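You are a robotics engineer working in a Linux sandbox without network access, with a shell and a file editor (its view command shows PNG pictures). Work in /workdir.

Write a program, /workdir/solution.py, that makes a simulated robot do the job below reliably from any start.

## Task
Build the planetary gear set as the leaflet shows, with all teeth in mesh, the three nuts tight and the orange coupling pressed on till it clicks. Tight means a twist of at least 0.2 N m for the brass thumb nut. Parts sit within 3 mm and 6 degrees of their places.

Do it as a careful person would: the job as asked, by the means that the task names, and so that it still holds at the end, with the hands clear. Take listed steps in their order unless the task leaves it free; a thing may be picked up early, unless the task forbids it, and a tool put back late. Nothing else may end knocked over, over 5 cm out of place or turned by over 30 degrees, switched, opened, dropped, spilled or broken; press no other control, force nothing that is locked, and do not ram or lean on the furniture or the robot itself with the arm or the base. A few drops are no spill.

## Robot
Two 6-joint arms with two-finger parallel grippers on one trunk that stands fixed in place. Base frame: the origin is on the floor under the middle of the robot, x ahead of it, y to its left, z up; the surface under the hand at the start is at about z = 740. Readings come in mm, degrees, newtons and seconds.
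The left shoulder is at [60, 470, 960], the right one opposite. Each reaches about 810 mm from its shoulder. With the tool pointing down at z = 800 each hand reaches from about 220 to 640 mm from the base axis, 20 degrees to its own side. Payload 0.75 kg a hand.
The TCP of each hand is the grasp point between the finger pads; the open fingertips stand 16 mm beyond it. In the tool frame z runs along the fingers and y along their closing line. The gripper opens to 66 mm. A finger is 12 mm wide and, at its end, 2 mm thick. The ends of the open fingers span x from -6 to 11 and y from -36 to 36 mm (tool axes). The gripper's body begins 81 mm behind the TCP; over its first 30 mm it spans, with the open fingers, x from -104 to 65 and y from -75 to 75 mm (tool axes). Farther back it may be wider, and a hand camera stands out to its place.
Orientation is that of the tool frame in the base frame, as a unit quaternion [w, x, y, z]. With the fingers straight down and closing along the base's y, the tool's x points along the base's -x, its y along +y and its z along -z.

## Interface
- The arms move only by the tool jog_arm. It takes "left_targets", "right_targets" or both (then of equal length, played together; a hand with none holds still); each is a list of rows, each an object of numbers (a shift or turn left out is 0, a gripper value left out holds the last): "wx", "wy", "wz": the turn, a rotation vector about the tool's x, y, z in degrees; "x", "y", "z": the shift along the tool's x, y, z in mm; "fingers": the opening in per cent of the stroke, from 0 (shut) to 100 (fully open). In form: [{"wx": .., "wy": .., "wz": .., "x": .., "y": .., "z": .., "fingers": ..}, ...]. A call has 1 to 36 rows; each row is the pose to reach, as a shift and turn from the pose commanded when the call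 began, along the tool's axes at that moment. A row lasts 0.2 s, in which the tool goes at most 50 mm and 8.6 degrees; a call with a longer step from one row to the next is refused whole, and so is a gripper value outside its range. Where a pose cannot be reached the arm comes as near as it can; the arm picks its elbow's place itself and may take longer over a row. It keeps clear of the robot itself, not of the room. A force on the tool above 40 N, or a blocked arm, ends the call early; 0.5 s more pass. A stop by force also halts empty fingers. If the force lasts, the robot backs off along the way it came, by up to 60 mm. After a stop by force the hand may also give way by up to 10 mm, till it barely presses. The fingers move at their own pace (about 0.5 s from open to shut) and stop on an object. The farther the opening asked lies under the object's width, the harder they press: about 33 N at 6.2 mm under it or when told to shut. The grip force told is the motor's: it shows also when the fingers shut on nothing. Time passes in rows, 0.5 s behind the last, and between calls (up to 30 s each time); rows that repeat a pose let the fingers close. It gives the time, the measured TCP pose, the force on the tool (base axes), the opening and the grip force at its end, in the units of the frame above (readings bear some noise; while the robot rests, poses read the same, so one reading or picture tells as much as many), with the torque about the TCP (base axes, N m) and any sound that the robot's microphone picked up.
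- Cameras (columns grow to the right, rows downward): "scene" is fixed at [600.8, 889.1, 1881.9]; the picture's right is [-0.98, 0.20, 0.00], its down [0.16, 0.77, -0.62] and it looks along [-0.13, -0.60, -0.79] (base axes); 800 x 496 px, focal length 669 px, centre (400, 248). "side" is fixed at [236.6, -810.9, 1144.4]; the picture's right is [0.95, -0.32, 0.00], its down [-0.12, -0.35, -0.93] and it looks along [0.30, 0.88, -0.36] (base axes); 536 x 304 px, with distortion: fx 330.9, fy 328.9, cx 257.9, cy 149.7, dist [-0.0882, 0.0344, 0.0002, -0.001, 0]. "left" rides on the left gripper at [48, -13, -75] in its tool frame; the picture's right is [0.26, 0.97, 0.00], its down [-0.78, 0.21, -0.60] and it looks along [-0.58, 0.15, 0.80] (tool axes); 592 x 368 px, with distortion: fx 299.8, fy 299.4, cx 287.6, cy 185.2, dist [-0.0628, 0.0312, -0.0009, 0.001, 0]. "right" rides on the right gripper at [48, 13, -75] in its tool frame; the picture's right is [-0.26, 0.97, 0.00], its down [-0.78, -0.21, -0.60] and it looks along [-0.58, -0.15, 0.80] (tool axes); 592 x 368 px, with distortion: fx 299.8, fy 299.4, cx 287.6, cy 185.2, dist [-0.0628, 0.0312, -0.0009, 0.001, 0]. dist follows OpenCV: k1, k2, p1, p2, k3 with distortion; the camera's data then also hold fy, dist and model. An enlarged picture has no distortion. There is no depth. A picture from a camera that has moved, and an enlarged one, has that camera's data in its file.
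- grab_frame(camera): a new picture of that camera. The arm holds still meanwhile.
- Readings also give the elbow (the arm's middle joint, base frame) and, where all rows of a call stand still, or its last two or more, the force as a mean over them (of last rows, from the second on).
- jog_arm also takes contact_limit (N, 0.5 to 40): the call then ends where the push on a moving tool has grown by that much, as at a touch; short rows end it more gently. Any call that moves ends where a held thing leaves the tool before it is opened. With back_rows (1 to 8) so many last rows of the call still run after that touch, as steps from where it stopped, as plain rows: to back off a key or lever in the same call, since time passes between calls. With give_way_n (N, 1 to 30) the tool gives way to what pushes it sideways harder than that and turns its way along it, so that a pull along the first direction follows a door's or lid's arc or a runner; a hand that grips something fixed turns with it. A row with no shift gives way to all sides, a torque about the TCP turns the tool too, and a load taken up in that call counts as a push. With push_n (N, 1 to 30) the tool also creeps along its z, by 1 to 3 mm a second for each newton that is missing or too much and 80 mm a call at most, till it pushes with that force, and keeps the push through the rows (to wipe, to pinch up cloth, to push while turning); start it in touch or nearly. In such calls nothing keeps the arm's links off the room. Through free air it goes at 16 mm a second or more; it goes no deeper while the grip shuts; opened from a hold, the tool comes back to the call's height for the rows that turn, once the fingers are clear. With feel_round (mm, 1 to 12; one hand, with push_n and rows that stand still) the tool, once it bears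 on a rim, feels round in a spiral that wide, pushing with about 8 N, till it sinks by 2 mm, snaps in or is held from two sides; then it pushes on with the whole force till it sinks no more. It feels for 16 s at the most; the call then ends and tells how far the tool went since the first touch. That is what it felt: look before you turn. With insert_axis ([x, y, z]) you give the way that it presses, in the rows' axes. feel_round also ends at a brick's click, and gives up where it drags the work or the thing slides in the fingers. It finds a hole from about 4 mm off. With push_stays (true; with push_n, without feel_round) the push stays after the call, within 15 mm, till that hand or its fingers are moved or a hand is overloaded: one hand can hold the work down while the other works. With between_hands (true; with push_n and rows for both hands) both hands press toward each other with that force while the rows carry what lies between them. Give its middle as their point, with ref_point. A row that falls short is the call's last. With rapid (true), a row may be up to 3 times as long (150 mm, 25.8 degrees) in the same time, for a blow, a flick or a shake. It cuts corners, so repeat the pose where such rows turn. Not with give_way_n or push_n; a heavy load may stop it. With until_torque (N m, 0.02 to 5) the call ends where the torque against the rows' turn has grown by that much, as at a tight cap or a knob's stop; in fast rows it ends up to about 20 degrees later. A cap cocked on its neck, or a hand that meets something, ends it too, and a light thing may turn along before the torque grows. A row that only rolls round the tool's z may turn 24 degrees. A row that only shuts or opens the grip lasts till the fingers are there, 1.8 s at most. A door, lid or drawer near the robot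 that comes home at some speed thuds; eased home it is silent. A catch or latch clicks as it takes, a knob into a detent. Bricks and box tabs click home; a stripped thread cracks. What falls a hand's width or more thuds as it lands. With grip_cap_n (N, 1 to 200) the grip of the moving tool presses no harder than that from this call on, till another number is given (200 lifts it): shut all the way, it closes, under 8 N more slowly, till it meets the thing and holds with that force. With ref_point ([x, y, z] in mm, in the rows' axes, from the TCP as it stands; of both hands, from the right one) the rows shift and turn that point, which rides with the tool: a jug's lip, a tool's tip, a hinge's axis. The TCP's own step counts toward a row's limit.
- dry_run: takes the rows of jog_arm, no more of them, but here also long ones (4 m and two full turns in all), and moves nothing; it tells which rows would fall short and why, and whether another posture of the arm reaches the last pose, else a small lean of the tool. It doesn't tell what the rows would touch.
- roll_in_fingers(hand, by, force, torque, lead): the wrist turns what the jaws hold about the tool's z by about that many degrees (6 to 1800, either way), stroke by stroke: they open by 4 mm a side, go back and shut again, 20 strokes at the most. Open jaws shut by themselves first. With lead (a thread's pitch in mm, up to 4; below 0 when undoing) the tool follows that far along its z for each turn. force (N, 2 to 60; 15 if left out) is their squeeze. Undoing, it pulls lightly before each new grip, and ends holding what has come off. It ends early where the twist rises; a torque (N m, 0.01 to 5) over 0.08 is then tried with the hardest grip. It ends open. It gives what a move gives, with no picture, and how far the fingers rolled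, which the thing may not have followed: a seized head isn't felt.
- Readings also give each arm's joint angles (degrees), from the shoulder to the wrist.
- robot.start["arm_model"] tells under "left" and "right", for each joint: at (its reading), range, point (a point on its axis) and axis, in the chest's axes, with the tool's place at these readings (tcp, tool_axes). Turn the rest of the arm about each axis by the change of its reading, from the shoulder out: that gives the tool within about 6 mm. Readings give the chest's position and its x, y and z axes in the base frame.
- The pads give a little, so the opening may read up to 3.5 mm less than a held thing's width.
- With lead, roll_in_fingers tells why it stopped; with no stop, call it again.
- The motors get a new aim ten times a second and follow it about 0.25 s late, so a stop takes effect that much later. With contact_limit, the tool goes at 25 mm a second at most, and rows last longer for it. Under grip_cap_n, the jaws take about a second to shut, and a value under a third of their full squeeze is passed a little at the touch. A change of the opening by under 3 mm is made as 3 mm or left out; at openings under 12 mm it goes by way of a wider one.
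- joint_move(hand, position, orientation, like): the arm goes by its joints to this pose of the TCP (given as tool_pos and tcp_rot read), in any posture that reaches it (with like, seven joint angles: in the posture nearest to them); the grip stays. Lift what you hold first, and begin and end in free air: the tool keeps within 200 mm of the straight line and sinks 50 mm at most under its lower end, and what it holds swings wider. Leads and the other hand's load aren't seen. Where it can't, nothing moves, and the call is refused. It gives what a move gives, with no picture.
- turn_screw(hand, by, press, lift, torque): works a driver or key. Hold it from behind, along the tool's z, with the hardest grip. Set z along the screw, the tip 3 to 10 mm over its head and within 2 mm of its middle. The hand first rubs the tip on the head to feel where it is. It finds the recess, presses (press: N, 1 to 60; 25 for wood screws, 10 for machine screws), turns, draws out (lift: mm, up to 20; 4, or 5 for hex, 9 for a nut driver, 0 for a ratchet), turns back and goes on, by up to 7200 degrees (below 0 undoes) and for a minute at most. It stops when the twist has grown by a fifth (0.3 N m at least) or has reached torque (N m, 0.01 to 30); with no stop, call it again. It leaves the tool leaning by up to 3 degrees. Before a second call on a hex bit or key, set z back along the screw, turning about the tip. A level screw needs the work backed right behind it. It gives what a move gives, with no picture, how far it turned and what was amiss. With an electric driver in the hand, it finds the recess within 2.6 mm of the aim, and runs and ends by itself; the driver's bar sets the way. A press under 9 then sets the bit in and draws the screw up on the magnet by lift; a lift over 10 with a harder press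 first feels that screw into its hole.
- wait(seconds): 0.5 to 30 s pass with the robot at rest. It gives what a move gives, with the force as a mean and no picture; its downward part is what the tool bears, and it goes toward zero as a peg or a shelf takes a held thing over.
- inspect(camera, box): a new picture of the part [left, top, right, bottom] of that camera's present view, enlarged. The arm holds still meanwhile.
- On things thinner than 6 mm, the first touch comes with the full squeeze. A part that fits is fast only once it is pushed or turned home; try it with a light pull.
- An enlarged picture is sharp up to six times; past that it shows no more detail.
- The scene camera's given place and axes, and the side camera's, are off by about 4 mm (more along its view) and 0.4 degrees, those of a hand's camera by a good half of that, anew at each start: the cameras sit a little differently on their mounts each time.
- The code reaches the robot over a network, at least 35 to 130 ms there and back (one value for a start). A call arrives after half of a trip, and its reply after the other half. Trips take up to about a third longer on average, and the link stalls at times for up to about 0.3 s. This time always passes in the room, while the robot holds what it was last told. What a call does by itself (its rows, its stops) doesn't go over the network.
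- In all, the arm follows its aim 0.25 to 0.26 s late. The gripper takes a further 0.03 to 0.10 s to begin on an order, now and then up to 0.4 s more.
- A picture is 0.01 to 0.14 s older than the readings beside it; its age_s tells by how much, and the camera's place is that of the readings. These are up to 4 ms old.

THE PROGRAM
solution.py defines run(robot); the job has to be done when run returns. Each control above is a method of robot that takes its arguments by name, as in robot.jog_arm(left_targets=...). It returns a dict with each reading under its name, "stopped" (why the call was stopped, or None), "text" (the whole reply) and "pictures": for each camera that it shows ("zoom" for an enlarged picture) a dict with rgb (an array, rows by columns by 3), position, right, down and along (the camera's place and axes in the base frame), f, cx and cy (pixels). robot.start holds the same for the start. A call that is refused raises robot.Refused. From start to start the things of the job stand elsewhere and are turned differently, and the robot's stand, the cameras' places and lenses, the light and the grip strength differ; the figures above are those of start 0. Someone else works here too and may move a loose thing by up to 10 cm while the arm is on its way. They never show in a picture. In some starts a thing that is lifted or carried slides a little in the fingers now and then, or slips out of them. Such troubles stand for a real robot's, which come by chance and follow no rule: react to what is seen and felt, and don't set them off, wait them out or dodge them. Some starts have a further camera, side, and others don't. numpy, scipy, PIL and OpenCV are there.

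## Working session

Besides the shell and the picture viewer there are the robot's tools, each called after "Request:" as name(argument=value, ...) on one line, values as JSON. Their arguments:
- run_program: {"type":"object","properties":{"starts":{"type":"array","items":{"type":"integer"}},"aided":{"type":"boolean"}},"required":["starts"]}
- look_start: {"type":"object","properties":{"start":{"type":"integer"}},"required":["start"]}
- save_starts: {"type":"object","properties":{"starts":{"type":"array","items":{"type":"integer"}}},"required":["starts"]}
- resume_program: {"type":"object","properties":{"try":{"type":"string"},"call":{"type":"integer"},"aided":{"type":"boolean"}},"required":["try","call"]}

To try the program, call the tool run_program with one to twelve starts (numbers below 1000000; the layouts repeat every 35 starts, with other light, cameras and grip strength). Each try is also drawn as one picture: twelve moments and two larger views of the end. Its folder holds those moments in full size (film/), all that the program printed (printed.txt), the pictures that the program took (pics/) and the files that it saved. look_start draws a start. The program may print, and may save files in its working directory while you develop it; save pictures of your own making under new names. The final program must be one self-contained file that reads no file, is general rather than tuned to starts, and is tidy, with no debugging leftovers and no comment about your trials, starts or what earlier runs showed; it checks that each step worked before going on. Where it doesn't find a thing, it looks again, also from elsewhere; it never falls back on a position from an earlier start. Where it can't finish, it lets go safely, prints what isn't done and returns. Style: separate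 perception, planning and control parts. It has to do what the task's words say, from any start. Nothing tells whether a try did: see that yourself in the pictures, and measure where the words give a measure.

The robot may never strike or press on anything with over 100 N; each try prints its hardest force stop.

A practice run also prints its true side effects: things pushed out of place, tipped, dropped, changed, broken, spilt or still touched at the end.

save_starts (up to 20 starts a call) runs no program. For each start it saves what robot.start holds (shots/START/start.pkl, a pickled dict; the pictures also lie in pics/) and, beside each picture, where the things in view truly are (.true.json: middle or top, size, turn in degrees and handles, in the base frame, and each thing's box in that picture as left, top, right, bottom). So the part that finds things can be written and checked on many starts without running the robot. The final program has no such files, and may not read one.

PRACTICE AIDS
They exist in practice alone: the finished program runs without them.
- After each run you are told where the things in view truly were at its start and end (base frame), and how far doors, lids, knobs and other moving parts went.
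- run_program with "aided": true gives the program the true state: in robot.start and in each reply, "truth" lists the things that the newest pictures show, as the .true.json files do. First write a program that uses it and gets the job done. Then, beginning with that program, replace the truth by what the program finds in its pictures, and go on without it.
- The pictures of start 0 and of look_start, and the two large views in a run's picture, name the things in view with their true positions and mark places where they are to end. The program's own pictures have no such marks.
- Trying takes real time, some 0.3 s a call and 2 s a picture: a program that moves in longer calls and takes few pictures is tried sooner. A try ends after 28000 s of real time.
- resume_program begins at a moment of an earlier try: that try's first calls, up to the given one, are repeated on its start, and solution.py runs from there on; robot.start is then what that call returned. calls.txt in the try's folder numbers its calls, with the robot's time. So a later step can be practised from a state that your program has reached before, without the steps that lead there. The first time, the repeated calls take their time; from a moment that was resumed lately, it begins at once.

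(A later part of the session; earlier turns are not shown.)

```bash
cd /workdir; cat src/g_find.py
```

```text
def disc(radius):
    return cv2.getStructuringElement(cv2.MORPH_ELLIPSE, (2 * int(radius) + 1,) * 2)


def depth_in(mask):
    return cv2.distanceTransform(mask.astype(np.uint8), cv2.DIST_L2, 3)


def in_work_area(points):
    reach = np.min([np.linalg.norm((points - shoulder)[..., :2], axis=-1) for shoulder in SHOULDERS.values()], axis=0)
    return (points[..., 0] > 190) & (reach < 790) & (np.abs(points[..., 1]) < 680)


def patches_in(picture, mask):
    """The connected patches of a mask, with their places and sizes on the table; largest first."""
    count, labels, stats, _ = cv2.connectedComponentsWithStats(mask.astype(np.uint8))
    found = []
    for label, (left, top, width, height, area) in enumerate(stats[1:count], 1):
        spot = picture.on_level((left + width / 2, top + height / 2), TABLE + 10)
        scale = picture.scale(spot)
        if area >= 12 and in_work_area(spot):
            found.append(Patch(area / scale ** 2, spot, math.hypot(width, height) / scale / 2, labels == label, True))
    return sorted(found, key=lambda patch: -patch.area)


def strange_patches(picture, known):
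    """The patches on the table, of a part's size, that none of the known things accounts for."""
    blocks = [thing for thing in known if thing.kind is PARTS_BLOCK]
    on_block = np.zeros(picture.odd.shape, np.uint8)
    for block in blocks:
        cv2.fillConvexPoly(on_block, picture.hull_of(block.crown), 1)
    on_block = (on_block > 0) & (depth_in(picture.hue[..., 0] > -0.33) > 1.5)
    explained = picture.covered(blocks, 5.0) & ~on_block | picture.covered([thing for thing in known if thing not in blocks], 5.0)
    mask = (picture.odd & ~explained & (picture.view_depth > 0)).astype(np.uint8)
    mask = cv2.morphologyEx(cv2.morphologyEx(mask, cv2.MORPH_CLOSE, disc(2)), cv2.MORPH_OPEN, disc(1)) > 0
    width = 36 * picture.scale(picture.on_level(picture.size * [0.5, 0.3], TABLE))
    bulk = mask & (depth_in(depth_in(mask) < width) < 1.5 * width)
    found = []
    for patch in patches_in(picture, bulk) + patches_in(picture, mask & ~bulk):
        rim = cv2.dilate(patch.mask.astype(np.uint8), disc(4)) > patch.mask
        whole = picture.view_depth[rim].min() > 0
        free = (~picture.odd | explained)[rim].mean()
        least = 1200 if not whole else 110 if explained[rim].mean() > 0.15 else 35
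        if patch.area > least and patch.radius < 160 and free > 0.45:
            found.append(patch._replace(radius=patch.radius + (0 if whole else 40), whole=whole))
    return sorted(found, key=lambda patch: -patch.area)


def green_patches(picture):
    green = (picture.hue[..., 0] < -0.28) & (picture.hue[..., 1] < 0.36) & ~picture.fingers
    return [patch for patch in patches_in(picture, cv2.morphologyEx(green.astype(np.uint8), cv2.MORPH_OPEN, disc(1)))
            if patch.area > 2500]


def fit_housing(picture, shape, guess, reach, turns=range(0, 360, 5)):
    """The housing, whose shape takes in what is mounted, in a picture whose camera's place may be off by centimetres and degrees."""
    def settle(start):
        return picture.refine(shape, start, looseness((20, 20, 20, 5, 5, 10)), reaches=(7, 5, 4, 3, 2, 1.5, 1, 0.5, 0.3))

    starts = picture.slide(shape, [guess @ pose(about_z(angle)) for angle in turns], reach, keep=5, grain=2.5)
    fit = max(map(settle, starts or [guess]), key=merit_of)
    return max((settle(fit.pose @ pose(about_z(angle))) for angle in ((0, 120, 240) if len(turns) > 20 else (0,))), key=merit_of)


def likely_kinds(patch, missing):
    """The kinds of thing that a patch may be, by its size; one that runs out of the picture must be large and still sought."""
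    kinds = LEAFLET + [PARTS_BLOCK] if patch.whole else [kind for kind in missing if kind.radius > 35]
    return [kind for kind in kinds if 0.2 * kind.radius ** 2 < patch.area < 14 * kind.radius * (kind.radius + kind.height)]


def identify(bench, wide, close, patch, kinds):
    """The largest kind of thing whose shape and hue fit a patch of the wide picture in the closer picture."""
    best, found = 0.0, None
    fallen = [kind for kind in kinds if kind.rests and kind in bench.fallen and kind in bench.missing()]
    for kind, toppled in [(kind, False) for kind in kinds] + [(kind, True) for kind in fallen]:
        spot = close.on_level(close.pixels(patch.spot), TABLE + (10 if toppled else kind.height / 2))
        reach = min(max(0.6 * patch.radius, 0.8 * kind.radius - 0.5 * patch.radius) + 6, 90)
        if toppled:
            fit = bench.fit_toppled(close, kind, kind.rests, spot, reach, range(0, 360, 8))
        else:
            fit = bench.fit_standing(close, kind, upright([*spot[:2], TABLE]), reach, range(0, kind.period or 1, 4))
        thing = Thing(kind, fit.pose)
        hue = np.median(close.sample(close.hue, apply(fit.pose, kind.shape.faces)), axis=0)
        score = fit.score - max(0.0, np.linalg.norm(hue - kind.hue) - 0.2)
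        if score < 0.47 or fit.count < 0.5 * len(kind.shape.points) or score ** 3 * fit.count * kind.radius < best:
            continue
        body, near = wide.covered([thing], 0.0), wide.covered([thing], 4.0)
        round_it = wide.covered([thing], 12.0) & ~near & ~wide.covered(bench.things, 3.0) & (wide.view_depth > 0)
        if near[patch.mask].mean() > 0.3 and wide.odd[body].mean() > 0.45 and wide.odd[round_it].sum() <= 0.6 * round_it.sum():
            best, found = score ** 3 * fit.count * kind.radius, thing
    return found


class TableMap:
    """Where the table is bare, where it has been searched, and what stands behind the parts."""

    CELL = 5.0
    CELLS = np.stack(np.meshgrid(np.arange(150, 880, CELL), np.arange(-720, 740, CELL), TABLE, indexing='ij'), -1)[:, :, 0]
    SIZE = CELLS.shape[:2]
    WORK_AREA = in_work_area(CELLS) & (CELLS[..., 0] > 215) & (CELLS[..., 0] < 780) & (np.abs(CELLS[..., 1] - 30) < 620)

    def __init__(self):
        self.votes, self.room, self.clutter = np.zeros(self.SIZE, int), np.zeros(self.SIZE), np.zeros((0, 3))
        self.seen = np.zeros(self.SIZE, bool)
        self.search_anew()

    def search_anew(self):
        self.looks, self.searched = np.zeros(self.SIZE, int), np.zeros(self.SIZE, bool)
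        self.dismissed = []                         # the patches that turned out to be no part

    def was_dismissed(self, patch):
        return sum(np.linalg.norm(patch.spot - old.spot) < 8 + 0.3 * old.radius and patch.area < 2 * old.area
                   and old.area < 2 * patch.area for old in self.dismissed) > 1

    def would_search(self, picture, camera):
        """The cells that a picture like this one shows well from another place of the camera."""
        distance = np.linalg.norm(self.CELLS - camera[:3, 3], axis=2)
        return ((picture.sample(picture.view_depth, self.CELLS, camera) * distance / picture.f > 28)
                & (distance < 1.6 * (camera[2, 3] - TABLE)))

    def note(self, picture, known):
        shown = self.would_search(picture, picture.camera)
        unhidden = picture.sample((picture.view_depth > 0) & ~picture.covered(known, 4.0), self.CELLS)
        self.looks += shown
        self.searched |= shown & unhidden
        self.seen |= self.searched
        self.votes += unhidden * np.where(picture.sample(depth_in(~picture.odd) > 2, self.CELLS), 3, -2)

    def conclude(self, known):
        """Works out the room that each cell has on the table, and takes what stands behind it for tall."""
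        top = self.votes > 0
        for thing in known:
            top |= np.linalg.norm(self.CELLS[..., :2] - thing.position[:2], axis=2) < min(thing.kind.radius, 70) + 12
            top[self.index(thing.crown)] = True
        top = cv2.morphologyEx(cv2.morphologyEx(top.astype(np.uint8), cv2.MORPH_CLOSE, disc(2)), cv2.MORPH_OPEN, disc(3))
        labels = cv2.connectedComponents(top)[1]
        top = labels == labels[self.index(known[0].position)]
        top |= cv2.morphologyEx((~top).astype(np.uint8), cv2.MORPH_OPEN, disc(5)) == 0
        self.room = depth_in(np.pad(top[1:-1, 1:-1], 1)) * self.CELL
        self.room *= gaps_to(np.vstack([thing.bounds for thing in known]), self.CELLS) < 170
        depth = depth_in(~top) * self.CELL
        behind = (np.cumsum(top, axis=0) > 30) & (depth > 0) & (depth < 130) & (self.seen | (self.CELLS[..., 0] > 620))
        _, labels, stats, _ = cv2.connectedComponentsWithStats(behind.astype(np.uint8))
        leaflet = np.abs(stats[labels, cv2.CC_STAT_WIDTH] * self.CELL - 450) < 110      # it leans back on its stand
        points = self.CELLS + UP * np.minimum(np.where(leaflet, 20 + 1.8 * depth, 135 + depth), 270)[..., None]
        self.clutter = points[::2, ::2][behind[::2, ::2]]

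    def keep_off(self, point):
        self.room = np.minimum(self.room, np.linalg.norm(self.CELLS[..., :2] - point[:2], axis=2))

    def index(self, points):
        cells = np.round((points[..., :2] - self.CELLS[0, 0, :2]) / self.CELL).astype(int)
        return tuple(np.clip(cells, 0, np.array(self.SIZE) - 1).T)

    def room_at(self, points):
        return self.room[self.index(points)]
```

```bash
cd /workdir; cat src/h_bench.py
```

```text
class Bench:
    """What is known about the things on the table, and how pictures keep it up to date."""

    TURNING = (CARRIER, PIN, BUSH, PLANET, CARRIER_TOP)

    def __init__(self, models):
        self.calibration = Calibration(models)
        self.housing, self.things, self.table = None, [], TableMap()
        self.lost = []                              # the parts that went missing, each where it was last known
        self.fallen = set()                         # the kinds of which a part has gone missing, and so may have toppled
        self.stuck = []                             # the parts for which no way off their place is known

    def place_housing(self, roughly):
        """Takes note of a new place of the housing."""
        self.calibration.housing_moved(roughly)
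        if not self.housing:
            self.housing = Thing(HOUSING, self.calibration.housing)
            self.housing.mounted = True
            self.things.append(self.housing)
        self.move_group(self.assembly(), self.housing, self.calibration.housing)

    def learn(self, picture, fit):
        """Takes a measurement of the housing into the calibration."""
        self.calibration.add(picture.model, picture.joints, inverse(picture.camera) @ fit.pose, fit.information)
        self.move_group(self.mounted(), self.housing, self.calibration.housing)

    def lose(self, thing):
        self.things.remove(thing)
        self.lost.append(thing)
        self.fallen.add(thing.kind)

    def set_mounted(self, thing):
        thing.mounted = True
        if len(self.mounted(thing.kind)) == thing.kind.count:
            self.things = [other for other in self.things if other.mounted or other.kind is not thing.kind]

    def in_housing(self, thing):
        return thing.position[2] > TABLE + 20 and np.linalg.norm((thing.position - self.housing.position)[:2]) < 80

    def add(self, new, beside=()):
        """Takes in a thing that was found. It replaces what was thought to stand in its place, but not what was seen beside it."""
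        def gives_way(thing):
            if PARTS_BLOCK in (thing.kind, new.kind):
                return thing.kind is new.kind
            twin = thing.kind is new.kind and np.linalg.norm(thing.position - new.position) < 24
            return not thing.mounted and thing not in beside and (twin or min(map(thing.gap_to, new.crown[::3])) < 2.5)

        replaced = list(filter(gives_way, self.things))
        if new.kind in self.missing() or all(thing.kind is new.kind for thing in replaced):
            self.things = [thing for thing in self.things if thing not in replaced] + [new]

    def imagine(self, things):
        """This bench with other things on it, for planning."""
        bench = copy.copy(self)
        bench.things = things
        return bench

    def loose(self, kind=None):
        kinds, toppled = [kind] if kind else LEAFLET, self.toppled()
        return [thing for thing in self.things if not thing.mounted and thing.kind in kinds and thing not in toppled]

    def toppled(self):
        return [thing for thing in self.things if thing.toppled and not self.in_housing(thing)]

    def missing(self):
        return [kind for kind in LEAFLET + [PARTS_BLOCK] if sum(thing.kind is kind for thing in self.things) < kind.count]

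    def movable(self):
        return [thing for thing in self.loose() if thing not in self.stuck]

    def holes(self):
        """The floor and the radius of each hole in the parts block."""
        return [(apply(thing.pose, floor), radius) for thing in self.things if thing.kind is PARTS_BLOCK
                for floor, radius in BLOCK_HOLES.items()]

    def floor_under(self, point):
        return max([TABLE] + [floor[2] for floor, radius in self.holes() if np.linalg.norm((point - floor)[:2]) < radius + 2])

    def mounted(self, *kinds):
        return [thing for thing in self.things if thing.mounted and (not kinds or thing.kind in kinds)]

    def assembly(self):
        """The housing with all that lies in it, mounted or not."""
        return [thing for thing in self.things if thing.mounted or self.in_housing(thing)]

    def obstacles(self, *but):
        return np.vstack([thing.crown for thing in self.things if thing not in but] + [np.zeros((0, 3))])

    def hiders(self, *but, near=None):
        return [(thing.kind.shape, thing.pose) for thing in self.things if thing not in but
                and (near is None or np.linalg.norm(thing.position[:2] - near[:2]) < 80 + thing.kind.radius)]

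    def meshing_yaw(self, kind):
        """The turn at which a gear's teeth mesh as the carrier stands; the ring gear has a tooth in line with each stud."""
        housing = yaw_of(self.housing.pose)
        return housing + (4 if kind is SUN else -2) * (yaw_of(self.mounted(CARRIER)[0].pose) - housing)

    def slots(self, kind):
        """The free places in the housing for this kind of part."""
        if kind is PIN:
            carrier = self.mounted(CARRIER)[0]
            spots = [(apply(carrier.pose, [*hole, 22]), carrier) for hole in PIN_HOLES]
        elif kind in (BUSH, PLANET):
            spots = [(apply(pin.pose, [0, 0, pin.kind.height]), pin) for pin in self.mounted(PIN if kind is BUSH else BUSH)]
        elif kind is NUT:
            spots = [(apply(self.housing.pose, [*stud, 101]), self.housing) for stud in STUDS]
        else:
            base = {SUN: CARRIER, CARRIER_TOP: CARRIER, SMALL_BEARING: SUN, COUPLING: SUN}.get(kind, HOUSING)
            spots = [(apply(thing.pose, [0, 0, thing.kind.height]), thing) for thing in self.mounted(base)]
        yaw = self.meshing_yaw(kind) if kind.teeth else yaw_of(spots[0][1].pose) + (60 if kind is CARRIER else 0)
        return [upright([x, y, self.housing.position[2] + kind.seat], yaw) for (x, y, _), _ in spots
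                if all(math.hypot(x - other.position[0], y - other.position[1]) > 12 for other in self.mounted(kind))]

    def slot_near(self, kind, goal):
        """The free place that is nearest to a goal, turned as nearly like the goal as the part allows."""
        slot = min(self.slots(kind), key=lambda slot: np.linalg.norm((slot - goal)[:3, 3]))
        yaw = yaw_of(goal) + (wrap(yaw_of(slot) - yaw_of(goal), kind.pitch) if kind.pitch else 0)
        return pose(aligning(UP, self.housing.pose[:3, 2]) @ about_z(yaw), slot[:3, 3])

    def move_group(self, group, lead, placed):
        change = twist_pose(pose_twist(placed @ inverse(lead.pose)))
        for thing in group:
            thing.pose = change @ thing.pose

    def shape_of(self, group, lead):
        """The shape of several things together, in the frame of one of them."""
        shape = Shape()
        for thing in group:
            relative = inverse(lead.pose) @ thing.pose
            shape.include(thing.kind.shape, upright(relative[:3, 3], yaw_of(relative)))
        return shape

    def assembly_shape(self):
        return self.shape_of(self.assembly(), self.housing) if self.housing else HOUSING.shape

    def fit_group(self, picture, group, lead, prior, spread, reaches):
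        hiders = self.hiders(*group, near=lead.position)
        return picture.refine(self.shape_of(group, lead), lead.pose, looseness(spread), hiders, prior, reaches)

    def see_assembly(self, picture, learn=False):
        """Sets the housing, with all that is in it, to where this picture shows it; then finds the carrier's turn."""
        fixed = [thing for thing in self.mounted() if thing.kind not in self.TURNING]
        self.move_group(self.mounted(), self.housing, self.calibration.housing)
        fit = self.fit_group(picture, fixed, self.housing, None, (1, 1, 0.7, 0.15, 0.15, 0.4), (2.5, 1.5, 0.8, 0.5, 0.3))
        if learn and fit.score > 0.5 and fit.count > 120:
            self.learn(picture, fit)
        if fit.score > 0.3:
            self.move_group(self.mounted(), self.housing, fit.pose)
        if self.mounted(CARRIER) and not self.mounted(COVER):
            self.see_carrier(picture)
        return fit

    def see_carrier(self, picture):
        group, carrier = self.mounted(*self.TURNING), self.mounted(CARRIER)[0]
        centred = self.housing.pose @ upright([0, 0, CARRIER.seat], yaw_of(inverse(self.housing.pose) @ carrier.pose))
        fit = self.fit_group(picture, group, carrier, centred, (0.2, 0.2, 0.3, 0.3, 0.3, 3), (2.5, 1.5, 0.8, 0.5, 0.3))
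        if fit.score > 0.3:
            self.move_group(group, carrier, fit.pose)
        return fit

    def see_mounted(self, picture, thing, expected):
        """Fits a part near its place in the housing; it may still stand too high, or ride on one side."""
        kind, hiders = thing.kind, self.hiders(thing, near=expected[:3, 3])
        starts = [thing.pose] + [shifted(expected, UP * height) for height in np.arange(0, kind.catches[0] + 5, 2.0)]
        if kind is CARRIER_TOP:
            starts += [expected @ pose(turn(polar(8.5, angle + 30)), 3.7 * UP) for angle in range(0, 360, 60)]
        fits = [picture.refine(kind.shape, start, looseness((0.7, 0.7, 2, 2, 2, 5)), hiders) for start in starts]
        return picture.turn_to_teeth(kind, max(fits, key=merit_of), hiders)

    def fit_standing(self, picture, kind, guess, reach, turns, but=None):
        """Fits a thing that stands within reach of the guess: on the table, or askew on the parts block."""
        hiders, grain = self.hiders(but, near=guess[:3, 3]), 2.0 if kind.period else 1.0
        guesses = [guess @ pose(about_z(angle)) for angle in turns]
        fits = []
        for start in picture.slide(kind.shape, guesses, reach, hiders, keep=4, grain=grain):
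            flat = upright([*start[:2, 3], self.floor_under(start[:3, 3])], yaw_of(start))
            fits.append(picture.refine(kind.shape, start, looseness((5, 5, 0.5, 0.15, 0.15, 5)), hiders, flat, (2, 1.2, 0.8, 0.5, 0.3, 0.3)))
            if kind in LEAFLET and any(thing.kind is PARTS_BLOCK and thing.gap_to(start[:3, 3]) < kind.radius for thing in self.things):
                spread = (5, 5, 3, 6, 6, 5) if kind.radius > 25 else (5, 5, 3, 0.5, 0.5, 5)
                fit = picture.refine(kind.shape, start, looseness(spread), hiders, flat, (4, 3, 2, 1.5, 1.2, 0.8, 0.5, 0.3, 0.3))
                fits.append(fit._replace(score=fit.score - 0.03))
        return max(fits, key=merit_of, default=Fit(guess, 0.0, 0, np.zeros((6, 6))))

    def fit_toppled(self, picture, kind, rests, spot, reach, turns, but=None):
        """Fits a part that lies on the table in one of these ways, within reach of a spot."""
        if kind in (PIN, SUN):
            return picture.match_steel(kind, rests[0], spot, reach, turns, [thing for thing in self.things if thing is not but])
        hiders, fits = self.hiders(but, near=spot), [Fit(upright(spot), 0.0, 0, np.zeros((6, 6)))]
        for rest in rests:
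            guesses = [kind.resting(about_z(angle) @ rest, spot) for angle in turns]
            for start in picture.slide(kind.whole_shape, guesses, reach, hiders, keep=4, grain=1.5):
                loose = looseness((5, 5, 0.5, 1, 1, 8), start, upright(start[:3, 3]))
                fits.append(picture.refine(kind.whole_shape, start, loose, hiders, reaches=(2.5, 1.8, 1.2, 0.8, 0.5, 0.3, 0.3)))
        return max(fits, key=merit_of)

    def see_loose(self, picture, thing):
        """Fits a part near the place where it was last seen."""
        if self.in_housing(thing):
            self.see_assembly(picture)
            return self.see_mounted(picture, thing, self.slot_near(thing.kind, thing.pose))
        if thing.toppled:
            return self.fit_toppled(picture, thing.kind, [thing.pose[:3, :3]], thing.bounds.mean(0), 14, (-12, -6, 0, 6, 12), thing)
        return self.fit_standing(picture, thing.kind, thing.pose, 14, (-6, -3, 0, 3, 6) if thing.kind.period else (0,), thing)

    def see_held(self, picture, thing, hold):
        """Fits the part in the fingers; hold is its pose in the tool's frame as last known."""
        pinch, hiders = picture.tool @ pose(position=Gripper.PINCH), self.hiders(thing, near=(picture.tool @ hold)[:3, 3])
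        slips = [(0, 0, 0), (0, 0, 6), (0, 0, -6), (-3, 0, 0), (3, 0, 0), (0, 0, 12), (0, 0, -12), *itertools.product((-3, 3), (0,), (8, -8))]
        if thing.kind is RING:
            slips += itertools.product((0,), (6, -6, 12, -12), (0, 8, -8))
        fits = []
        for slide, droop, tip in slips:
            expected = pinch @ twist_pose([0, 0, slide, droop, tip, 0]) @ inverse(pinch) @ picture.tool @ hold
            fits.append(picture.refine(thing.shape, expected, looseness((1.5, 1, 1.5, 1.5, 2.5, 2), expected, pinch),
                                       hiders, reaches=(2.5, 1.8, 1.2, 0.8, 0.5, 0.3, 0.3)))
            if fits[-1].score > 0.65:
                break
        return picture.turn_to_teeth(thing.kind, max(fits, key=merit_of), hiders)
```

```bash
cd /workdir; cat src/l_job.py
```

```text
# ======================================================================== the job

class Unfinished(Exception):
    """The job cannot go on."""


class Job:
    """The order of the work, and what to do when a step fails."""

    CALIBRATION_VIEWS = [(260, 20, 35, 30, 0), (260, 10, -35, -30, 0), (230, 0, 0, 50, -15), (230, 0, 0, -50, 15), (250, 35, 0, 0, 0)]

    def __init__(self, robot):
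        models = [ArmModel(side) for side in ('left', 'right')]
        self.bench = Bench(models)
        self.hands = [Builder(robot, model, self.bench) for model in models]
        self.hands[0].partner, self.hands[1].partner = self.hands[::-1]
        self.builder, self.shaken = None, False

    def sight_housing(self, hand, aims):
        """Searches for the housing round these points; gives a picture of it and its fit."""
        for aim, swing in itertools.product(aims, (0, 25)):
            for _ in range(2):
                if not hand.view(np.array([*aim[:2], TABLE + 20]), 340, 0, swing):
                    break
                picture = hand.look()
                spots = [picture.on_level(picture.pixels(patch.spot), TABLE + 25) for patch in green_patches(picture)[:3]]
                fits = [fit_housing(picture, self.bench.assembly_shape(), upright([*spot[:2], TABLE]), 55) for spot in spots]
                if not fits:
                    break
                fit = max(fits, key=merit_of)
                if fit.score > 0.62 and fit.count > 200:
                    return picture, fit
                aim = spots[0]
        raise Unfinished('the housing was not found')

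    def calibrate(self, hand):
        """Measures the housing from several sides, which tells the errors of the arm and its camera."""
        bench = self.bench
        aims = [(500, 90), (500, -150), (500, 300)]
        picture, fit = self.sight_housing(hand, [bench.housing.position] + aims if bench.housing else aims)
        if not bench.housing:
            bench.place_housing(fit.pose)
        bench.learn(picture, fit)
        for manner in self.CALIBRATION_VIEWS:
            if hand.view(bench.housing.position + UP * 50, *manner):
                picture = hand.look(ball(bench.housing.position + UP * 45, 95), 0.12)
                fit = fit_housing(picture, HOUSING.shape, bench.housing.pose, 35, (-4, 0, 4))
                if fit.score > 0.55 and fit.count > 150:
                    bench.learn(picture, fit)

    def survey(self, hand, distance, patience, sought=None):
        """Looks over the table on this arm's side, each time from where most of it is still unseen.

        What known things hide is looked at as often as patience tells. The survey ends when all of the sought kinds are found.
        """
        table, sign = self.bench.table, np.sign(SHOULDERS[hand.side][1])
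        share = TableMap.WORK_AREA & (sign * TableMap.CELLS[..., 1] > -20)
        if hand.width < STROKE - 2:
            hand.park()
        wide = hand.look()
        views = [(view, table.would_search(wide, view @ hand.model.mount) & share) for view in survey_views(hand.model, distance)]
        while sought is None or set(sought) & set(self.bench.missing()):
            wanted = ~table.searched & (table.looks < patience)
            gains = np.array([np.sum(cells & wanted) * TableMap.CELL ** 2 for _, cells in views])
            if gains.max() < (1500 if sought else 7000):
                break
            ways = [np.abs(hand.model.joints_for(view) - hand.joints).max() for view, _ in views]
            hand.travel(views[int(np.argmax(gains / np.add(ways, 150)))][0], STROKE)
            hand.scan()

    def set_up(self):
        for hand in self.hands:
            hand.park()
        for hand in self.hands:
            self.calibrate(hand)
            self.survey(hand, 380, 1)
        self.bench.table.conclude(self.bench.things)
        for hand in self.hands[::-1]:
            if self.bench.missing():
                self.survey(hand, 330, 2, self.bench.missing())
        for kind in self.bench.missing():
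            self.search(kind)
        self.bench.table.conclude(self.bench.things)
        self.builder = choose_builder(self.hands, self.bench)
        return True

    def search_holes(self):
        """Looks whether a pin stands in the parts block; it hardly shows there, as it mirrors the block's colour."""
        bench = self.bench
        for (floor, _), swing in itertools.product(bench.holes()[::-1], (0, 30)):
            hand = min(self.hands, key=lambda hand: reach_of(hand.side, floor))
            if PIN in bench.missing() and hand.view(floor, 260, 0, swing):
                fit = bench.fit_standing(hand.look(ball(floor + UP * 16, 35)), PIN, upright(floor), 10, (0,))
                if fit.score > 0.55 and fit.count > 40 and fit.pose[2, 3] > TABLE + 2:
                    bench.add(Thing(PIN, fit.pose))

    def search(self, kind):
        """Looks for a part: first round where one was lost, then over the whole table."""
        bench = self.bench
        bench.table.search_anew()
        for thing in [thing for thing in bench.lost if thing.kind is kind]:
            bench.lost.remove(thing)
            for distance, swing in ((330, 0), (300, 40), (300, -40)):
                hand = min(self.hands, key=lambda hand: reach_of(hand.side, thing.position) - 60 * (not hand.parked))
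                if kind in bench.missing() and hand.view(np.array([*thing.position[:2], TABLE]), distance, -6, swing):
                    hand.scan()
        if kind is PIN:
            self.search_holes()
        for distance in (380, 270):
            bench.table.search_anew()
            for hand in sorted(self.hands, key=lambda hand: hand.parked):
                if kind in bench.missing():
                    self.survey(hand, distance, 2, [kind])

    def find_housing_again(self, hand):
        bench = self.bench
        for swing in (25, -25):
            hand.view(bench.housing.position + UP * 50, 260, 0, swing)
            picture = hand.look(bench.housing.bounds, 0.15)
            fit = fit_housing(picture, bench.assembly_shape(), bench.housing.pose, 30, range(-30, 31, 4))
            if fit.score < 0.55:
                picture, fit = self.sight_housing(hand, [bench.housing.position])
            if swing > 0:
                bench.place_housing(fit.pose)
            bench.learn(picture, fit)

    def check_housing(self):
        """Makes sure that the housing still stands where it did."""
        bench = self.bench
        self.builder.view(bench.housing.position + UP * 50, 240)
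        fit = bench.see_assembly(self.builder.look(bench.housing.bounds))
        if fit.score < 0.4 or np.abs(pose_twist(inverse(bench.calibration.housing) @ fit.pose)[[0, 1, 5]]).max() > 1.3:
            self.find_housing_again(self.builder)

    def drag(self, plan):
        hand, thing, shift = plan.arm, plan.thing, plan.goal[:3, 3] - plan.thing.position
        if thing is self.bench.housing:
            if self.bench.see_assembly(hand.hover(thing, plan.grasp)).score < 0.4:
                return self.find_housing_again(hand)
        else:
            hand.find_again(thing, plan.grasp)
        hand.close_on(thing, plan.grasp)
        hand.pull(thing, shift)
        if thing is self.bench.housing:
            self.find_housing_again(hand)

    def perform(self, plan):
        try:
            {'mount': plan.arm.mount, 'carry': plan.arm.carry, 'drag': self.drag, 'rake': plan.arm.rake}[plan.action](plan)
        except Mishap:
            plan.thing.failures.append((plan.arm.side, plan.grasp.heading))
            self.shaken |= plan.action == 'mount' and (plan.thing.kind.radius > 50 or len(plan.thing.failures) > 1)
            raise

    def bring_housing(self):
        """Takes a step toward having the housing where the builder reaches all of it; tells whether it is there."""
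        for self.builder in (self.builder, self.builder.partner):
            if plan := next_step(plan_housing, self.hands, self.builder, self.bench):
                if plan.action:
                    self.perform(plan)
                return not plan.action
        raise Unfinished('the housing cannot be brought within reach')

    def advance(self, kind):
        """Takes a step toward mounting a part of this kind."""
        bench = self.bench
        if self.shaken:
            self.check_housing()
            self.shaken = False
        if kind in bench.missing() and not bench.loose(kind):
            self.search(kind)
        if plan := cheapest(plan_righting(self.hands, bench, thing) for thing in bench.toppled()):
            return self.perform(plan)
        if not bench.loose(kind):
            raise Unfinished(f'no {kind.name} was found standing')
        things = [thing for thing in bench.loose(kind) if bench.in_housing(thing)] or bench.loose(kind)
        plan = next_step(plan_part, self.hands, self.builder, bench, things)
        if not plan:
            raise Unfinished(f'the {kind.name} cannot be taken')
        ring_is_next = kind is RING and plan.action == 'mount' and not bench.in_housing(plan.thing)
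        if not ring_is_next or self.builder.check_mesh():
            self.perform(plan)

    def put_down(self):
        """Sets whatever a hand still holds down on the table."""
        for hand in self.hands:
            if thing := hand.held:
                thing.pose = hand.tool @ hand.hold
                clear = self.bench.housing.position[2] + thing.kind.seat + thing.kind.catches[0] + 10
                hand.rise(max(15.0, (clear - thing.position[2]) * self.bench.in_housing(thing)), 4)
                cost, place = resting_place(hand.model, self.bench, thing, hand.hold, np.eye(3))
                if cost == math.inf and thing.toppled:
                    cost, place = resting_place(hand.model, self.bench, thing, hand.hold, thing.pose[:3, :3])
                if place is None:
                    raise Unfinished(f'there is no room to set the {thing.kind.name} down')
                hand.set_down(place)

    def attempt(self, step, *arguments):
        """Clears up after what went wrong before, then tries a step; gives what the step tells."""
        try:
            self.put_down()
            while self.bench.lost:
                self.search(self.bench.lost[0].kind)
            return step(*arguments)
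        except Mishap as mishap:
            print(f'Trying again: {mishap}.')
            return False

    def remaining(self):
        return [kind for kind in LEAFLET if len(self.bench.mounted(kind)) < kind.count]

    def build(self):
        if not self.builder and not any(self.attempt(self.set_up) for _ in range(3)):
            raise Unfinished('the table could not be looked over')
        if len(self.bench.mounted()) == 1 and not any(self.attempt(self.bring_housing) for _ in range(16)):
            raise Unfinished('the housing does not come within reach')
        steps = collections.Counter()
        while self.remaining():
            kind = self.remaining()[0]
            steps[kind] += 1
            if steps[kind] > 14 + 4 * kind.count:
                raise Unfinished(f'the {kind.name} failed too often')
            self.attempt(self.advance, kind)

    def finish(self):
        """Lets go safely and takes the hands out of the way."""
        for step in [self.put_down] + [hand.park for hand in sorted(self.hands, key=lambda hand: hand.parked)]:
            try:
                step()
            except (Mishap, Unfinished) as trouble:
                print(f'While letting go, {trouble}.')


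def run(robot):
    job = Job(robot)
    try:
        job.build()
    except (Unfinished, Mishap, robot.Refused) as trouble:
        print(f'Stopping: {trouble}.')
    job.finish()
    left = [kind.name for kind in job.remaining()]
    print('Not mounted: ' + ', '.join(left) + '.' if left else 'The gear set is built.')
```

```bash
cd /workdir; sed -n 1,250p src/k_hand.py
```

```text
class Mishap(Exception):
    """A step did not go as planned."""


class Hand(Arm):
    """What an arm does with the things on the bench: look at them, take them, carry them and set them down."""

    def __init__(self, robot, model, bench):
        super().__init__(robot, model)
        self.bench, self.partner, self.parked = bench, None, False
        self.held, self.hold, self.idle_sag = None, None, self.extra_sag

    def empty(self):
        """Takes note that the part is no longer in the fingers; gives that part."""
        thing, self.held, self.extra_sag = self.held, None, self.idle_sag
        thing.pose = self.tool @ self.hold
        return thing

    def stopped(self, reason):
        """Passes on why a call was stopped, unless the part has left the fingers."""
        if self.held and self.width < self.held.kind.grip[0] - 5.5:
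            thing = self.empty()
            if not self.bench.in_housing(thing):
                self.bench.lose(thing)
            raise Mishap(f'the {thing.kind.name} slipped out of the fingers')
        return reason

    def rise(self, height, step=8.0, **options):
        goal = within_reach(self.model, shifted(self.tool, UP * height), self.held.kind.weight if self.held else 0.0)
        return self.stopped(self.follow(between(self.tool, goal, step), free=False, **options))

    def ease(self):
        """Takes the push off whatever the hand bears on."""
        self.follow([self.tool] * 2, free=False)

    def go(self, goal, opening=None):
        for _ in range(3):
            self.anchor()
            path = route(self.model, self.tool, goal, self.bench, self.held, self.hold)
            stopped = self.stopped(self.follow(path, opening=opening))
            if not stopped or stopped == 'out of reach' and np.linalg.norm((self.tool - goal)[:3, 3]) < 25:
                return
            self.rise(20)
        raise Mishap(f'the {self.side} arm was stopped on its way')

    def park(self):
        if not self.parked:
            heading = -10 * np.sign(SHOULDERS[self.side][1])
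            self.go(pose(leaning(heading), SHOULDERS[self.side] + polar(270, heading, 20)), STROKE)
            self.parked = True

    def travel(self, goal, opening=None):
        self.partner.park()
        self.parked = False
        self.go(goal, opening)

    def view(self, point, distance, *manner):
        """Brings the camera to look at a point; tells whether the arm can."""
        tool = viewpoint(self.model, point, distance, *manner)
        if tool is not None:
            self.travel(tool, STROKE)
        return tool is not None

    def scan(self):
        """Takes a wide picture, and a closer one of each patch in it that no known thing accounts for."""
        bench, wide, tried, found = self.bench, self.look(), [], []

        def worth_a_look(patch):
            return (likely_kinds(patch, bench.missing()) and not bench.table.was_dismissed(patch)
                    and all(np.linalg.norm(patch.spot - old.spot) > 6 or patch.area < 0.7 * old.area for old in tried))

        while patch := next(filter(worth_a_look, strange_patches(wide, bench.things)), None):
            tried.append(patch)
            close = self.look(ball(patch.spot, patch.radius + 22), 0.0)
            if thing := identify(bench, wide, close, patch, likely_kinds(patch, bench.missing())):
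                bench.add(thing, found)
                found.append(thing)
            else:
                bench.table.dismissed.append(patch)
        bench.table.note(wide, bench.things)

    def hover(self, thing, grasp):
        """Goes over a thing with open fingers; gives a picture of it."""
        rise = max(45.0, 25 + min(thing.kind.height, 71) - thing.kind.grip[1])
        obstacles = np.vstack([self.bench.obstacles(), self.bench.table.clutter])
        self.travel(hover_pose(self.model, grasp_pose(thing.kind, thing.pose, *grasp[1:]), rise, obstacles), STROKE)
        return self.look(np.vstack([thing.bounds, ball(thing.position, 30)]), 0.15)

    def close_on(self, thing, grasp):
        """Comes down round a thing from over it and grips it."""
        kind, tool = thing.kind, grasp_pose(thing.kind, thing.pose, *grasp[1:])
        opening = min(STROKE, kind.grip[0] + 12)
        over = shifted(tool, UP * max(13 + min(kind.height, 71) - kind.grip[1], self.tool[2, 3] - tool[2, 3] - 25))
        stopped = self.follow(between(self.tool, within_reach(self.model, over), 8), opening=opening) or self.glide(tool, 8)
        for least in (1.6, 2.5, 3.0):
            if not stopped and least < np.linalg.norm((self.tool - tool)[:3, 3]) < 8:
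                stopped = self.follow([tool] * 2)
        if not stopped and np.linalg.norm((self.tool - tool)[:3, 3]) < 4:
            self.hold, self.idle_sag = inverse(self.tool) @ thing.pose, self.extra_sag
            self.grip(0)
            if -4.2 < self.width - kind.grip[0] < (9 if thing.toppled else 2.8):
                if not grasp.side:
                    self.hold[1, 3] -= apply(self.hold, [0, 0, kind.grip[1]])[1]
                return
            self.grip(opening)
        self.rise(45)
        raise Mishap(f'the fingers missed the {kind.name}')

    def measure_loose(self, picture, thing):
        """Makes sure that a part still stands where it did."""
        fit = self.bench.see_loose(picture, thing)
        if fit.score < (0.4 if thing.toppled else 0.5):
            self.bench.lose(thing)
            raise Mishap(f'the {thing.kind.name} is not where it was')
        thing.pose = fit.pose

    def find_again(self, thing, grasp):
        self.measure_loose(self.hover(thing, grasp), thing)

    def take(self, thing, grasp):
        self.find_again(thing, grasp)
        self.close_on(thing, grasp)
        self.held = thing
        self.stopped(self.glide(within_reach(self.model, shifted(self.tool, UP * 35), thing.kind.weight), 8))
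        self.see_held()

    def see_held(self):
        """Measures how the part sits in the fingers."""
        self.held.pose = self.tool @ self.hold
        picture = self.look(self.held.bounds, 0.15)
        fit = self.bench.see_held(picture, self.held, self.hold)
        if fit.score > 0.35:
            self.hold = inverse(picture.tool) @ fit.pose
        self.held.pose = picture.tool @ self.hold

    def over(self, goal, height):
        """The tool's pose that holds the part at this height over its goal."""
        return shifted(goal, UP * height) @ inverse(self.hold)

    def offset(self, goal):
        """The twist from the goal to the part in the fingers."""
        return pose_twist(inverse(goal) @ self.tool @ self.hold)

    def height(self, goal):
        """How far the highest side of the part in the fingers stands over its goal."""
        offset = self.offset(goal)
        return offset[2] + self.held.kind.radius * math.radians(max(0.0, np.linalg.norm(offset[3:5]) - 1.5))

    def sink(self, goal, height, step=2.0):
        return self.stopped(self.follow(between(self.tool, self.over(goal, height), step, 1.0), free=False))

    def let_go(self, spare):
        """Opens the fingers a little and draws them off the part that they held."""
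        thing = self.empty()
        self.ease()
        self.grip(thing.kind.grip[0] + spare)
        self.rise(min(thing.kind.height, 71) - thing.kind.grip[1] + 25, 5.0)
        self.anchor()

    def set_down(self, goal):
        def gap():
            return (self.tool @ self.hold - goal)[2, 3]

        thing, toppled = self.held, self.held.toppled
        self.travel(self.over(goal, 25))
        self.see_held()
        self.sink(goal, 6, 5.0)
        self.sink(goal, -3)
        if gap() > 2.5:
            self.sink(goal, -6)
        if gap() > 4:
            self.bench.table.keep_off(goal[:3, 3])
            raise Mishap(f'the {thing.kind.name} does not come down on the table')
        self.let_go(10)
        thing.pose = pose(aligning(thing.pose[:3, 2], goal[:3, 2]) @ thing.pose[:3, :3], [*thing.position[:2], goal[2, 3]])
        if toppled:                                 # it settles by itself, and has to be looked for
            self.bench.lose(thing)

    def carry(self, move):
        self.take(move.thing, move.grasp)
        self.set_down(move.goal)

    def pull(self, thing, shift):
        """Draws the thing in the fingers over the table, leaning into its friction bit by bit."""
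        start, way, lead = self.tool, unit(shift), np.zeros(6)
        for _ in range(int(np.linalg.norm(shift) / 6) + 12):
            done = (self.tool - start)[:3, 3] @ way
            left = np.linalg.norm(shift) - done
            if left < 4 or self.width < thing.kind.grip[0] - 5:
                break
            aim = self.model.joints_for(self.model.bent(shifted(start, way * (done + min(left, 14))), 6))
            if self.send(between(self.command, chain(self.side, aim - self.droop(aim)[0] + lead)[0], 7, 2)):
                lead = np.zeros(6)
            else:
                lead = lead + 0.6 * (aim - self.joints)
        self.held = thing
        self.let_go(12)
        thing.pose = upright([*thing.position[:2], TABLE], yaw_of(thing.pose))

    def rake(self, move):
        """Draws the carrier top over the table with the shut fingers pressed into one of its holes."""
        thing, (_, heading, lean, hole) = move.thing, move.grasp
        self.hover(Thing(TOP_HOLE, thing.pose @ pose(position=[*hole, 0])), move.grasp._replace(side=0))
        self.measure_loose(self.look(thing.bounds, 0.15), thing)
        start, end = (grasp_pose(TOP_HOLE, placed, heading, lean) for placed in (thing.pose @ pose(position=[*hole, 0]), move.goal))
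        if not self.follow(between(self.tool, shifted(start, UP * 14), 8), opening=0):
            path = between(self.tool, start, 2) + [start] * 2 + between(start, end, 3)
            self.follow(path, forces=[-UP * np.clip(2.0 * (row - 5), 0, 5) for row in range(len(path))])
        self.rise(40, 5.0)
        self.bench.lose(thing)


class Builder(Hand):
    """A hand that also puts parts into the housing."""

    def see_goal(self, goal):
        """The place for the held part, as a new picture shows it."""
        picture = self.look()
        self.held.pose = picture.tool @ self.hold
        self.bench.see_assembly(picture)
        return self.bench.slot_near(self.held.kind, goal)

    def line_up(self, goal, height):
        """Brings the part straight over its place, no lower than this height; gives that place."""
        sag = self.extra_sag
        for round_ in range(5):
            goal = self.see_goal(goal)
            offset = self.offset(goal)
            if not self.held.kind.pitch:
                goal, offset[5] = goal @ pose(about_z(offset[5])), 0.0
            leeway = 4.0 if round_ == 4 else 0.0
            if np.linalg.norm(offset[:2]) < 0.8 + 0.15 * round_ + leeway and np.abs(offset[3:]).max() < 0.7 + leeway:
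                return goal
            if not leeway:
                self.stopped(self.follow(between(self.tool, self.over(goal, np.clip(offset[2] - 1, height - 1.5, height + 2)), 1.5, 0.7)))
        self.extra_sag = sag
        raise Mishap(f'the {self.held.kind.name} cannot be lined up')

    def work_in(self, goal, width, force):
        """Presses the part lightly on what it caught on, and circles and twists it till it finds its way."""
        height, twist = self.height(goal), min(5.0, math.degrees(width / self.held.kind.radius))
        path, forces = [], []
        for step in range(17):
            swell = min(1, step / 3, (16 - step) / 3)
            place = upright(polar(width * swell, 45 * step, height), twist * swell * math.sin(1.25 * step))
            path.append(goal @ place @ inverse(self.hold))
            forces.append(-UP * force * min(1, (step + 1) / 2))
        self.stopped(self.follow(path, forces=forces))
```

```bash
cd /workdir; sed -n 250,470p src/k_hand.py
```

```text
        self.stopped(self.follow(path, forces=forces))

    def sinks_to(self, goal, low):
        """Lowers the part toward a height; tells whether it has come down that far."""
        self.sink(goal, low)
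        if self.held.kind.period or self.height(goal) > max(low + 3, 1.8):
            self.see_held()
        return self.height(goal) < max(low + 3.5, 1.8)

    def get_down(self, goal, low):
        """Lowers the part to a height, past whatever it catches on; gives its goal, which a gear may have turned."""
        hold, tries = self.hold, [(1.5, 4, 0), (3.0, 6, 0), (1.5, 9, 9), (3.0, 9, -18)]
        while not self.sinks_to(goal, low):
            if not tries or np.linalg.norm(pose_twist(inverse(hold) @ self.hold)[3:]) > 20:
                raise Mishap(f'the {self.held.kind.name} caught on its way in')
            (width, force, angle), height = tries.pop(0), self.height(goal)
            if angle and self.held.kind is SUN and abs(height - SUN.catches[-1]) < 1.5:
                self.sink(goal, height + 3)
                goal = goal @ pose(about_z(angle))
                self.sink(goal, height + 3)
                self.sink(goal, height - 1)
            self.work_in(goal, width, force)
        return goal

    def lower(self, goal):
        kind = self.held.kind
        for catch in [catch for catch in kind.catches if catch < self.height(goal) + 2]:
            if self.height(goal) > catch + 12:
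                self.stopped(self.glide(self.over(goal, catch + 6), 4, free=False))
                goal = self.line_up(goal, catch + 5)
            goal = self.get_down(goal, max(catch - 7, -3))
        while kind not in (NUT, COUPLING) and self.height(goal) > 1.8:
            goal = self.get_down(goal, max(self.height(goal) - 12, -3))
        return goal

    def press_home(self, goal):
        """Pushes the coupling on till it clicks."""
        for force in (8, 14, 20, 26, 32):
            tool = self.over(goal, self.offset(goal)[2])
            self.stopped(self.follow([tool] * 4, forces=[-UP * force * share for share in (0.7, 0.85, 1, 1)]))
            if {'snap', 'click'} & set(self.sounds):
                return
        raise Mishap('the coupling does not click')

    @property
    def wrist_angle(self):
        return solve_joints(self.side, self.command)[5]

    @property
    def twist(self):
        return self.reply[self.side + '_torque'][2]

    def roll(self, angle, step, opening, **options):
        """Sets the fingers, then turns the hand about its own axis."""
        count = math.ceil(abs(angle) / step)
        rows = [{'fingers': 100 * opening / STROKE}] + [{'wz': angle * (row + 1) / count} for row in range(count)]
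        self.note(self.robot.jog_arm(**{self.side + '_targets': rows}, **options))
        self.command = self.command @ pose(about_z(angle))
        if stopped := self.reply['stopped']:
            self.lose_track(stopped=True)
            self.ease()
        if self.width < NUT.grip[0] - 4.5:
            raise Mishap('the fingers slid off the nut')
        return stopped

    def take_new_hold(self, nut, goal):
        """Lets go of the nut, turns back and centres the fingers on it; gives its height over its seat."""
        self.roll(-158 - self.wrist_angle, 23.9, 34)
        self.bench.see_assembly(self.look())
        goal = self.bench.slot_near(NUT, goal)
        fit = self.bench.see_mounted(self.look(apply(goal, ball(UP * 12, 22))), nut, goal)
        offset = pose_twist(inverse(goal) @ fit.pose)
        if fit.score < 0.6 or np.linalg.norm(offset[:2]) > 2.5:
            raise Mishap('the nut is not on its stud')
        nut.pose = fit.pose
        middle = (goal[:3, 3] + UP * offset[2] + nut.position) / 2 + UP * (NUT.grip[1] + TIP - 0.5)
        for least in (1.8, 2.0, 2.3):
            if np.linalg.norm((self.tool[:3, 3] - middle) * [1, 1, 0.8]) > least:
                self.follow(between(self.tool, pose(aligning(self.tool[:3, 2], -UP) @ self.tool[:3, :3], middle), 1.5))
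        return offset[2]

    def run_down(self, nut, goal, height):
        """Spins the nut with a light grip till it is nearly down."""
        heights = []
        while not heights or height > 1.9 and (len(heights) < 4 or heights[-4] - height > 0.6):
            if height > 1.9:
                self.roll(min(158 - self.wrist_angle, (height - 1.3) * 360 / THREAD_PITCH), 23.9, 22.5)
            height = self.take_new_hold(nut, goal)
            heights.append(height)
        if height > 3:
            raise Mishap('the nut does not run down its stud')

    def comes_tight(self):
        """Turns the nut slowly with a firm grip, and in small steps once it resists; tells whether it has come tight."""
        while (room := 137 - self.wrist_angle) > 10:
            if self.roll(min(room, 150), 4.5, 0, until_torque=0.13) or self.twist > 0.15:
                most = 0.0
                for step in range(10):
                    self.roll(2.5, 3, 0)
                    most = max(most, self.twist)
                    if most > 0.15 and step == 9 or most > NUT_TORQUE + 0.06 or most > max(NUT_TORQUE, self.twist + 0.08):
                        return most > NUT_TORQUE
                    if step == 3 and most <= 0.15:
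                        break
        return False

    def tighten(self, goal):
        """Screws the nut in the fingers down, and draws the hand off it."""
        height, nut = self.height(goal), self.empty()
        try:
            self.ease()
            self.run_down(nut, goal, height)
            for _ in range(6):
                if self.comes_tight():
                    return
                self.take_new_hold(nut, goal)
            raise Mishap('the nut does not come tight')
        finally:
            if self.width > NUT.grip[0] - 4.5:
                self.grip(34)
            self.rise(45, 6)
            self.anchor()
            self.roll(-self.wrist_angle, 23.9, STROKE)

    def measure(self, thing, goal):
        """A close look at a part in the housing; gives its fit and its place."""
        picture = self.look(apply(goal, thing.kind.bounds), 0.3)
        self.bench.see_assembly(picture)
        goal = self.bench.slot_near(thing.kind, goal)
        return self.bench.see_mounted(picture, thing, goal), goal

    def inspect_mounted(self, thing, goal):
        """Steps back from a part that was let go in the housing, and makes sure that it sits in its place."""
        self.rise(40, 14, opening=STROKE)
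        best, slack = None, min(len(thing.failures), 2)
        for swing in (None, -30, 30):
            if swing:
                self.view(goal[:3, 3], 220, 12, swing)
            self.bench.see_assembly(self.look(self.bench.housing.bounds), learn=True)
            fit, goal = self.measure(thing, self.bench.slot_near(thing.kind, goal))
            if fit.score > (best.score - 0.05 if best else 0.45):
                best, thing.pose, offset = fit, fit.pose, pose_twist(inverse(goal) @ fit.pose)
                in_mesh = not thing.kind.teeth or abs(offset[5]) < 6.5 + 1.5 * slack
                if in_mesh and np.abs(offset[:3]).max() < 1.9 + 0.4 * slack and np.linalg.norm(offset[3:5]) < 3 + slack:
                    thing.pose = upright([*fit.pose[:2, 3], goal[2, 3]], yaw_of(fit.pose))
                    return self.bench.set_mounted(thing)
        if not best:
            self.bench.lose(thing)
        raise Mishap(f'the {thing.kind.name} does not sit in its place')

    def check_mesh(self):
        """Measures how the planets' teeth stand. One on whose teeth the ring gear would land no longer counts as mounted."""
        bench, errors = self.bench, {}
        self.view(bench.housing.position + UP * PLANET.seat, 190)
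        bench.see_assembly(self.look(bench.housing.bounds), learn=True)
        for planet in bench.mounted(PLANET):
            fit = bench.see_mounted(self.look(planet.bounds, 0.3), planet, planet.pose)
            planet.pose = upright(planet.position, yaw_of(fit.pose))
            errors[planet] = abs(wrap(yaw_of(fit.pose) - bench.meshing_yaw(PLANET), PLANET.pitch))
        worst = max(errors, key=errors.get)
        worst.mounted = errors[worst] < 0.28 * PLANET.pitch
        return worst.mounted

    def bring(self, move):
        """Takes a part from the table and holds it straight over its place; gives that place."""
        thing, kind, yaw = move.thing, move.thing.kind, yaw_of(move.thing.pose)
        self.take(thing, move.grasp)
        goal = self.bench.slot_near(kind, move.goal @ pose(about_z(yaw_of(thing.pose) - yaw)))
        if kind.radius > 50:
            self.travel(within_reach(self.model, self.over(goal, kind.catches[0] + 7 + kind.sway), kind.weight))
            self.see_held()
            self.stopped(self.glide(self.over(goal, kind.catches[0] + 7), 5))
        else:
            self.travel(self.over(goal, kind.catches[0] + 7))
        self.see_held()
        return self.line_up(goal, kind.catches[0] + 3)

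    def take_again(self, move):
        """Grips a part that does not sit right in the housing and lifts it clear of what it caught on; gives its place."""
        thing, kind = move.thing, move.thing.kind
        self.find_again(thing, move.grasp)
        self.close_on(thing, move.grasp)
        self.held = thing
        self.see_held()
        goal = self.bench.slot_near(kind, thing.pose)
        height = self.height(goal)
        if kind is NUT and height < 5.5:
            return goal
        if height > 1.8 or kind is SUN:
            height = min([catch for catch in kind.catches if catch > height - 4], default=height) + 2
        self.sink(goal, height + 2)
        self.see_held()
        return self.line_up(goal, height + 2)

    def runs_on_studs(self, goal):
        """Whether the studs guide the held part: it then binds less when it is let go than when it is pulled."""
        kind, offset = self.held.kind, self.offset(goal)
        return kind in (RING, COVER) and offset[2] < kind.catches[-1] - 3 and np.linalg.norm(offset[:2]) < 4

    def mount(self, move):
        thing, kind, goal = move.thing, move.thing.kind, move.goal
        self.sounds = []
        try:
            goal = self.lower(self.take_again(move) if self.bench.in_housing(thing) else self.bring(move))
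            if kind is COUPLING:
                self.press_home(goal)
        except Mishap:
            if self.held and kind is CARRIER_TOP:             # a sun gear that is a tooth off forces the pins aside
                self.bench.mounted(SUN)[0].mounted = False
            if self.held and not self.runs_on_studs(goal):
                raise
            if not self.held:
                if kind in (NUT, COUPLING) or thing not in self.bench.things or not self.bench.in_housing(thing):
                    raise
                self.grip(kind.grip[0] + 6)
                self.rise(kind.height + 25, 5.0)
        if self.held and kind is NUT:
            self.tighten(goal)
        elif self.held:
            self.let_go(6)
        self.inspect_mounted(thing, goal)
```

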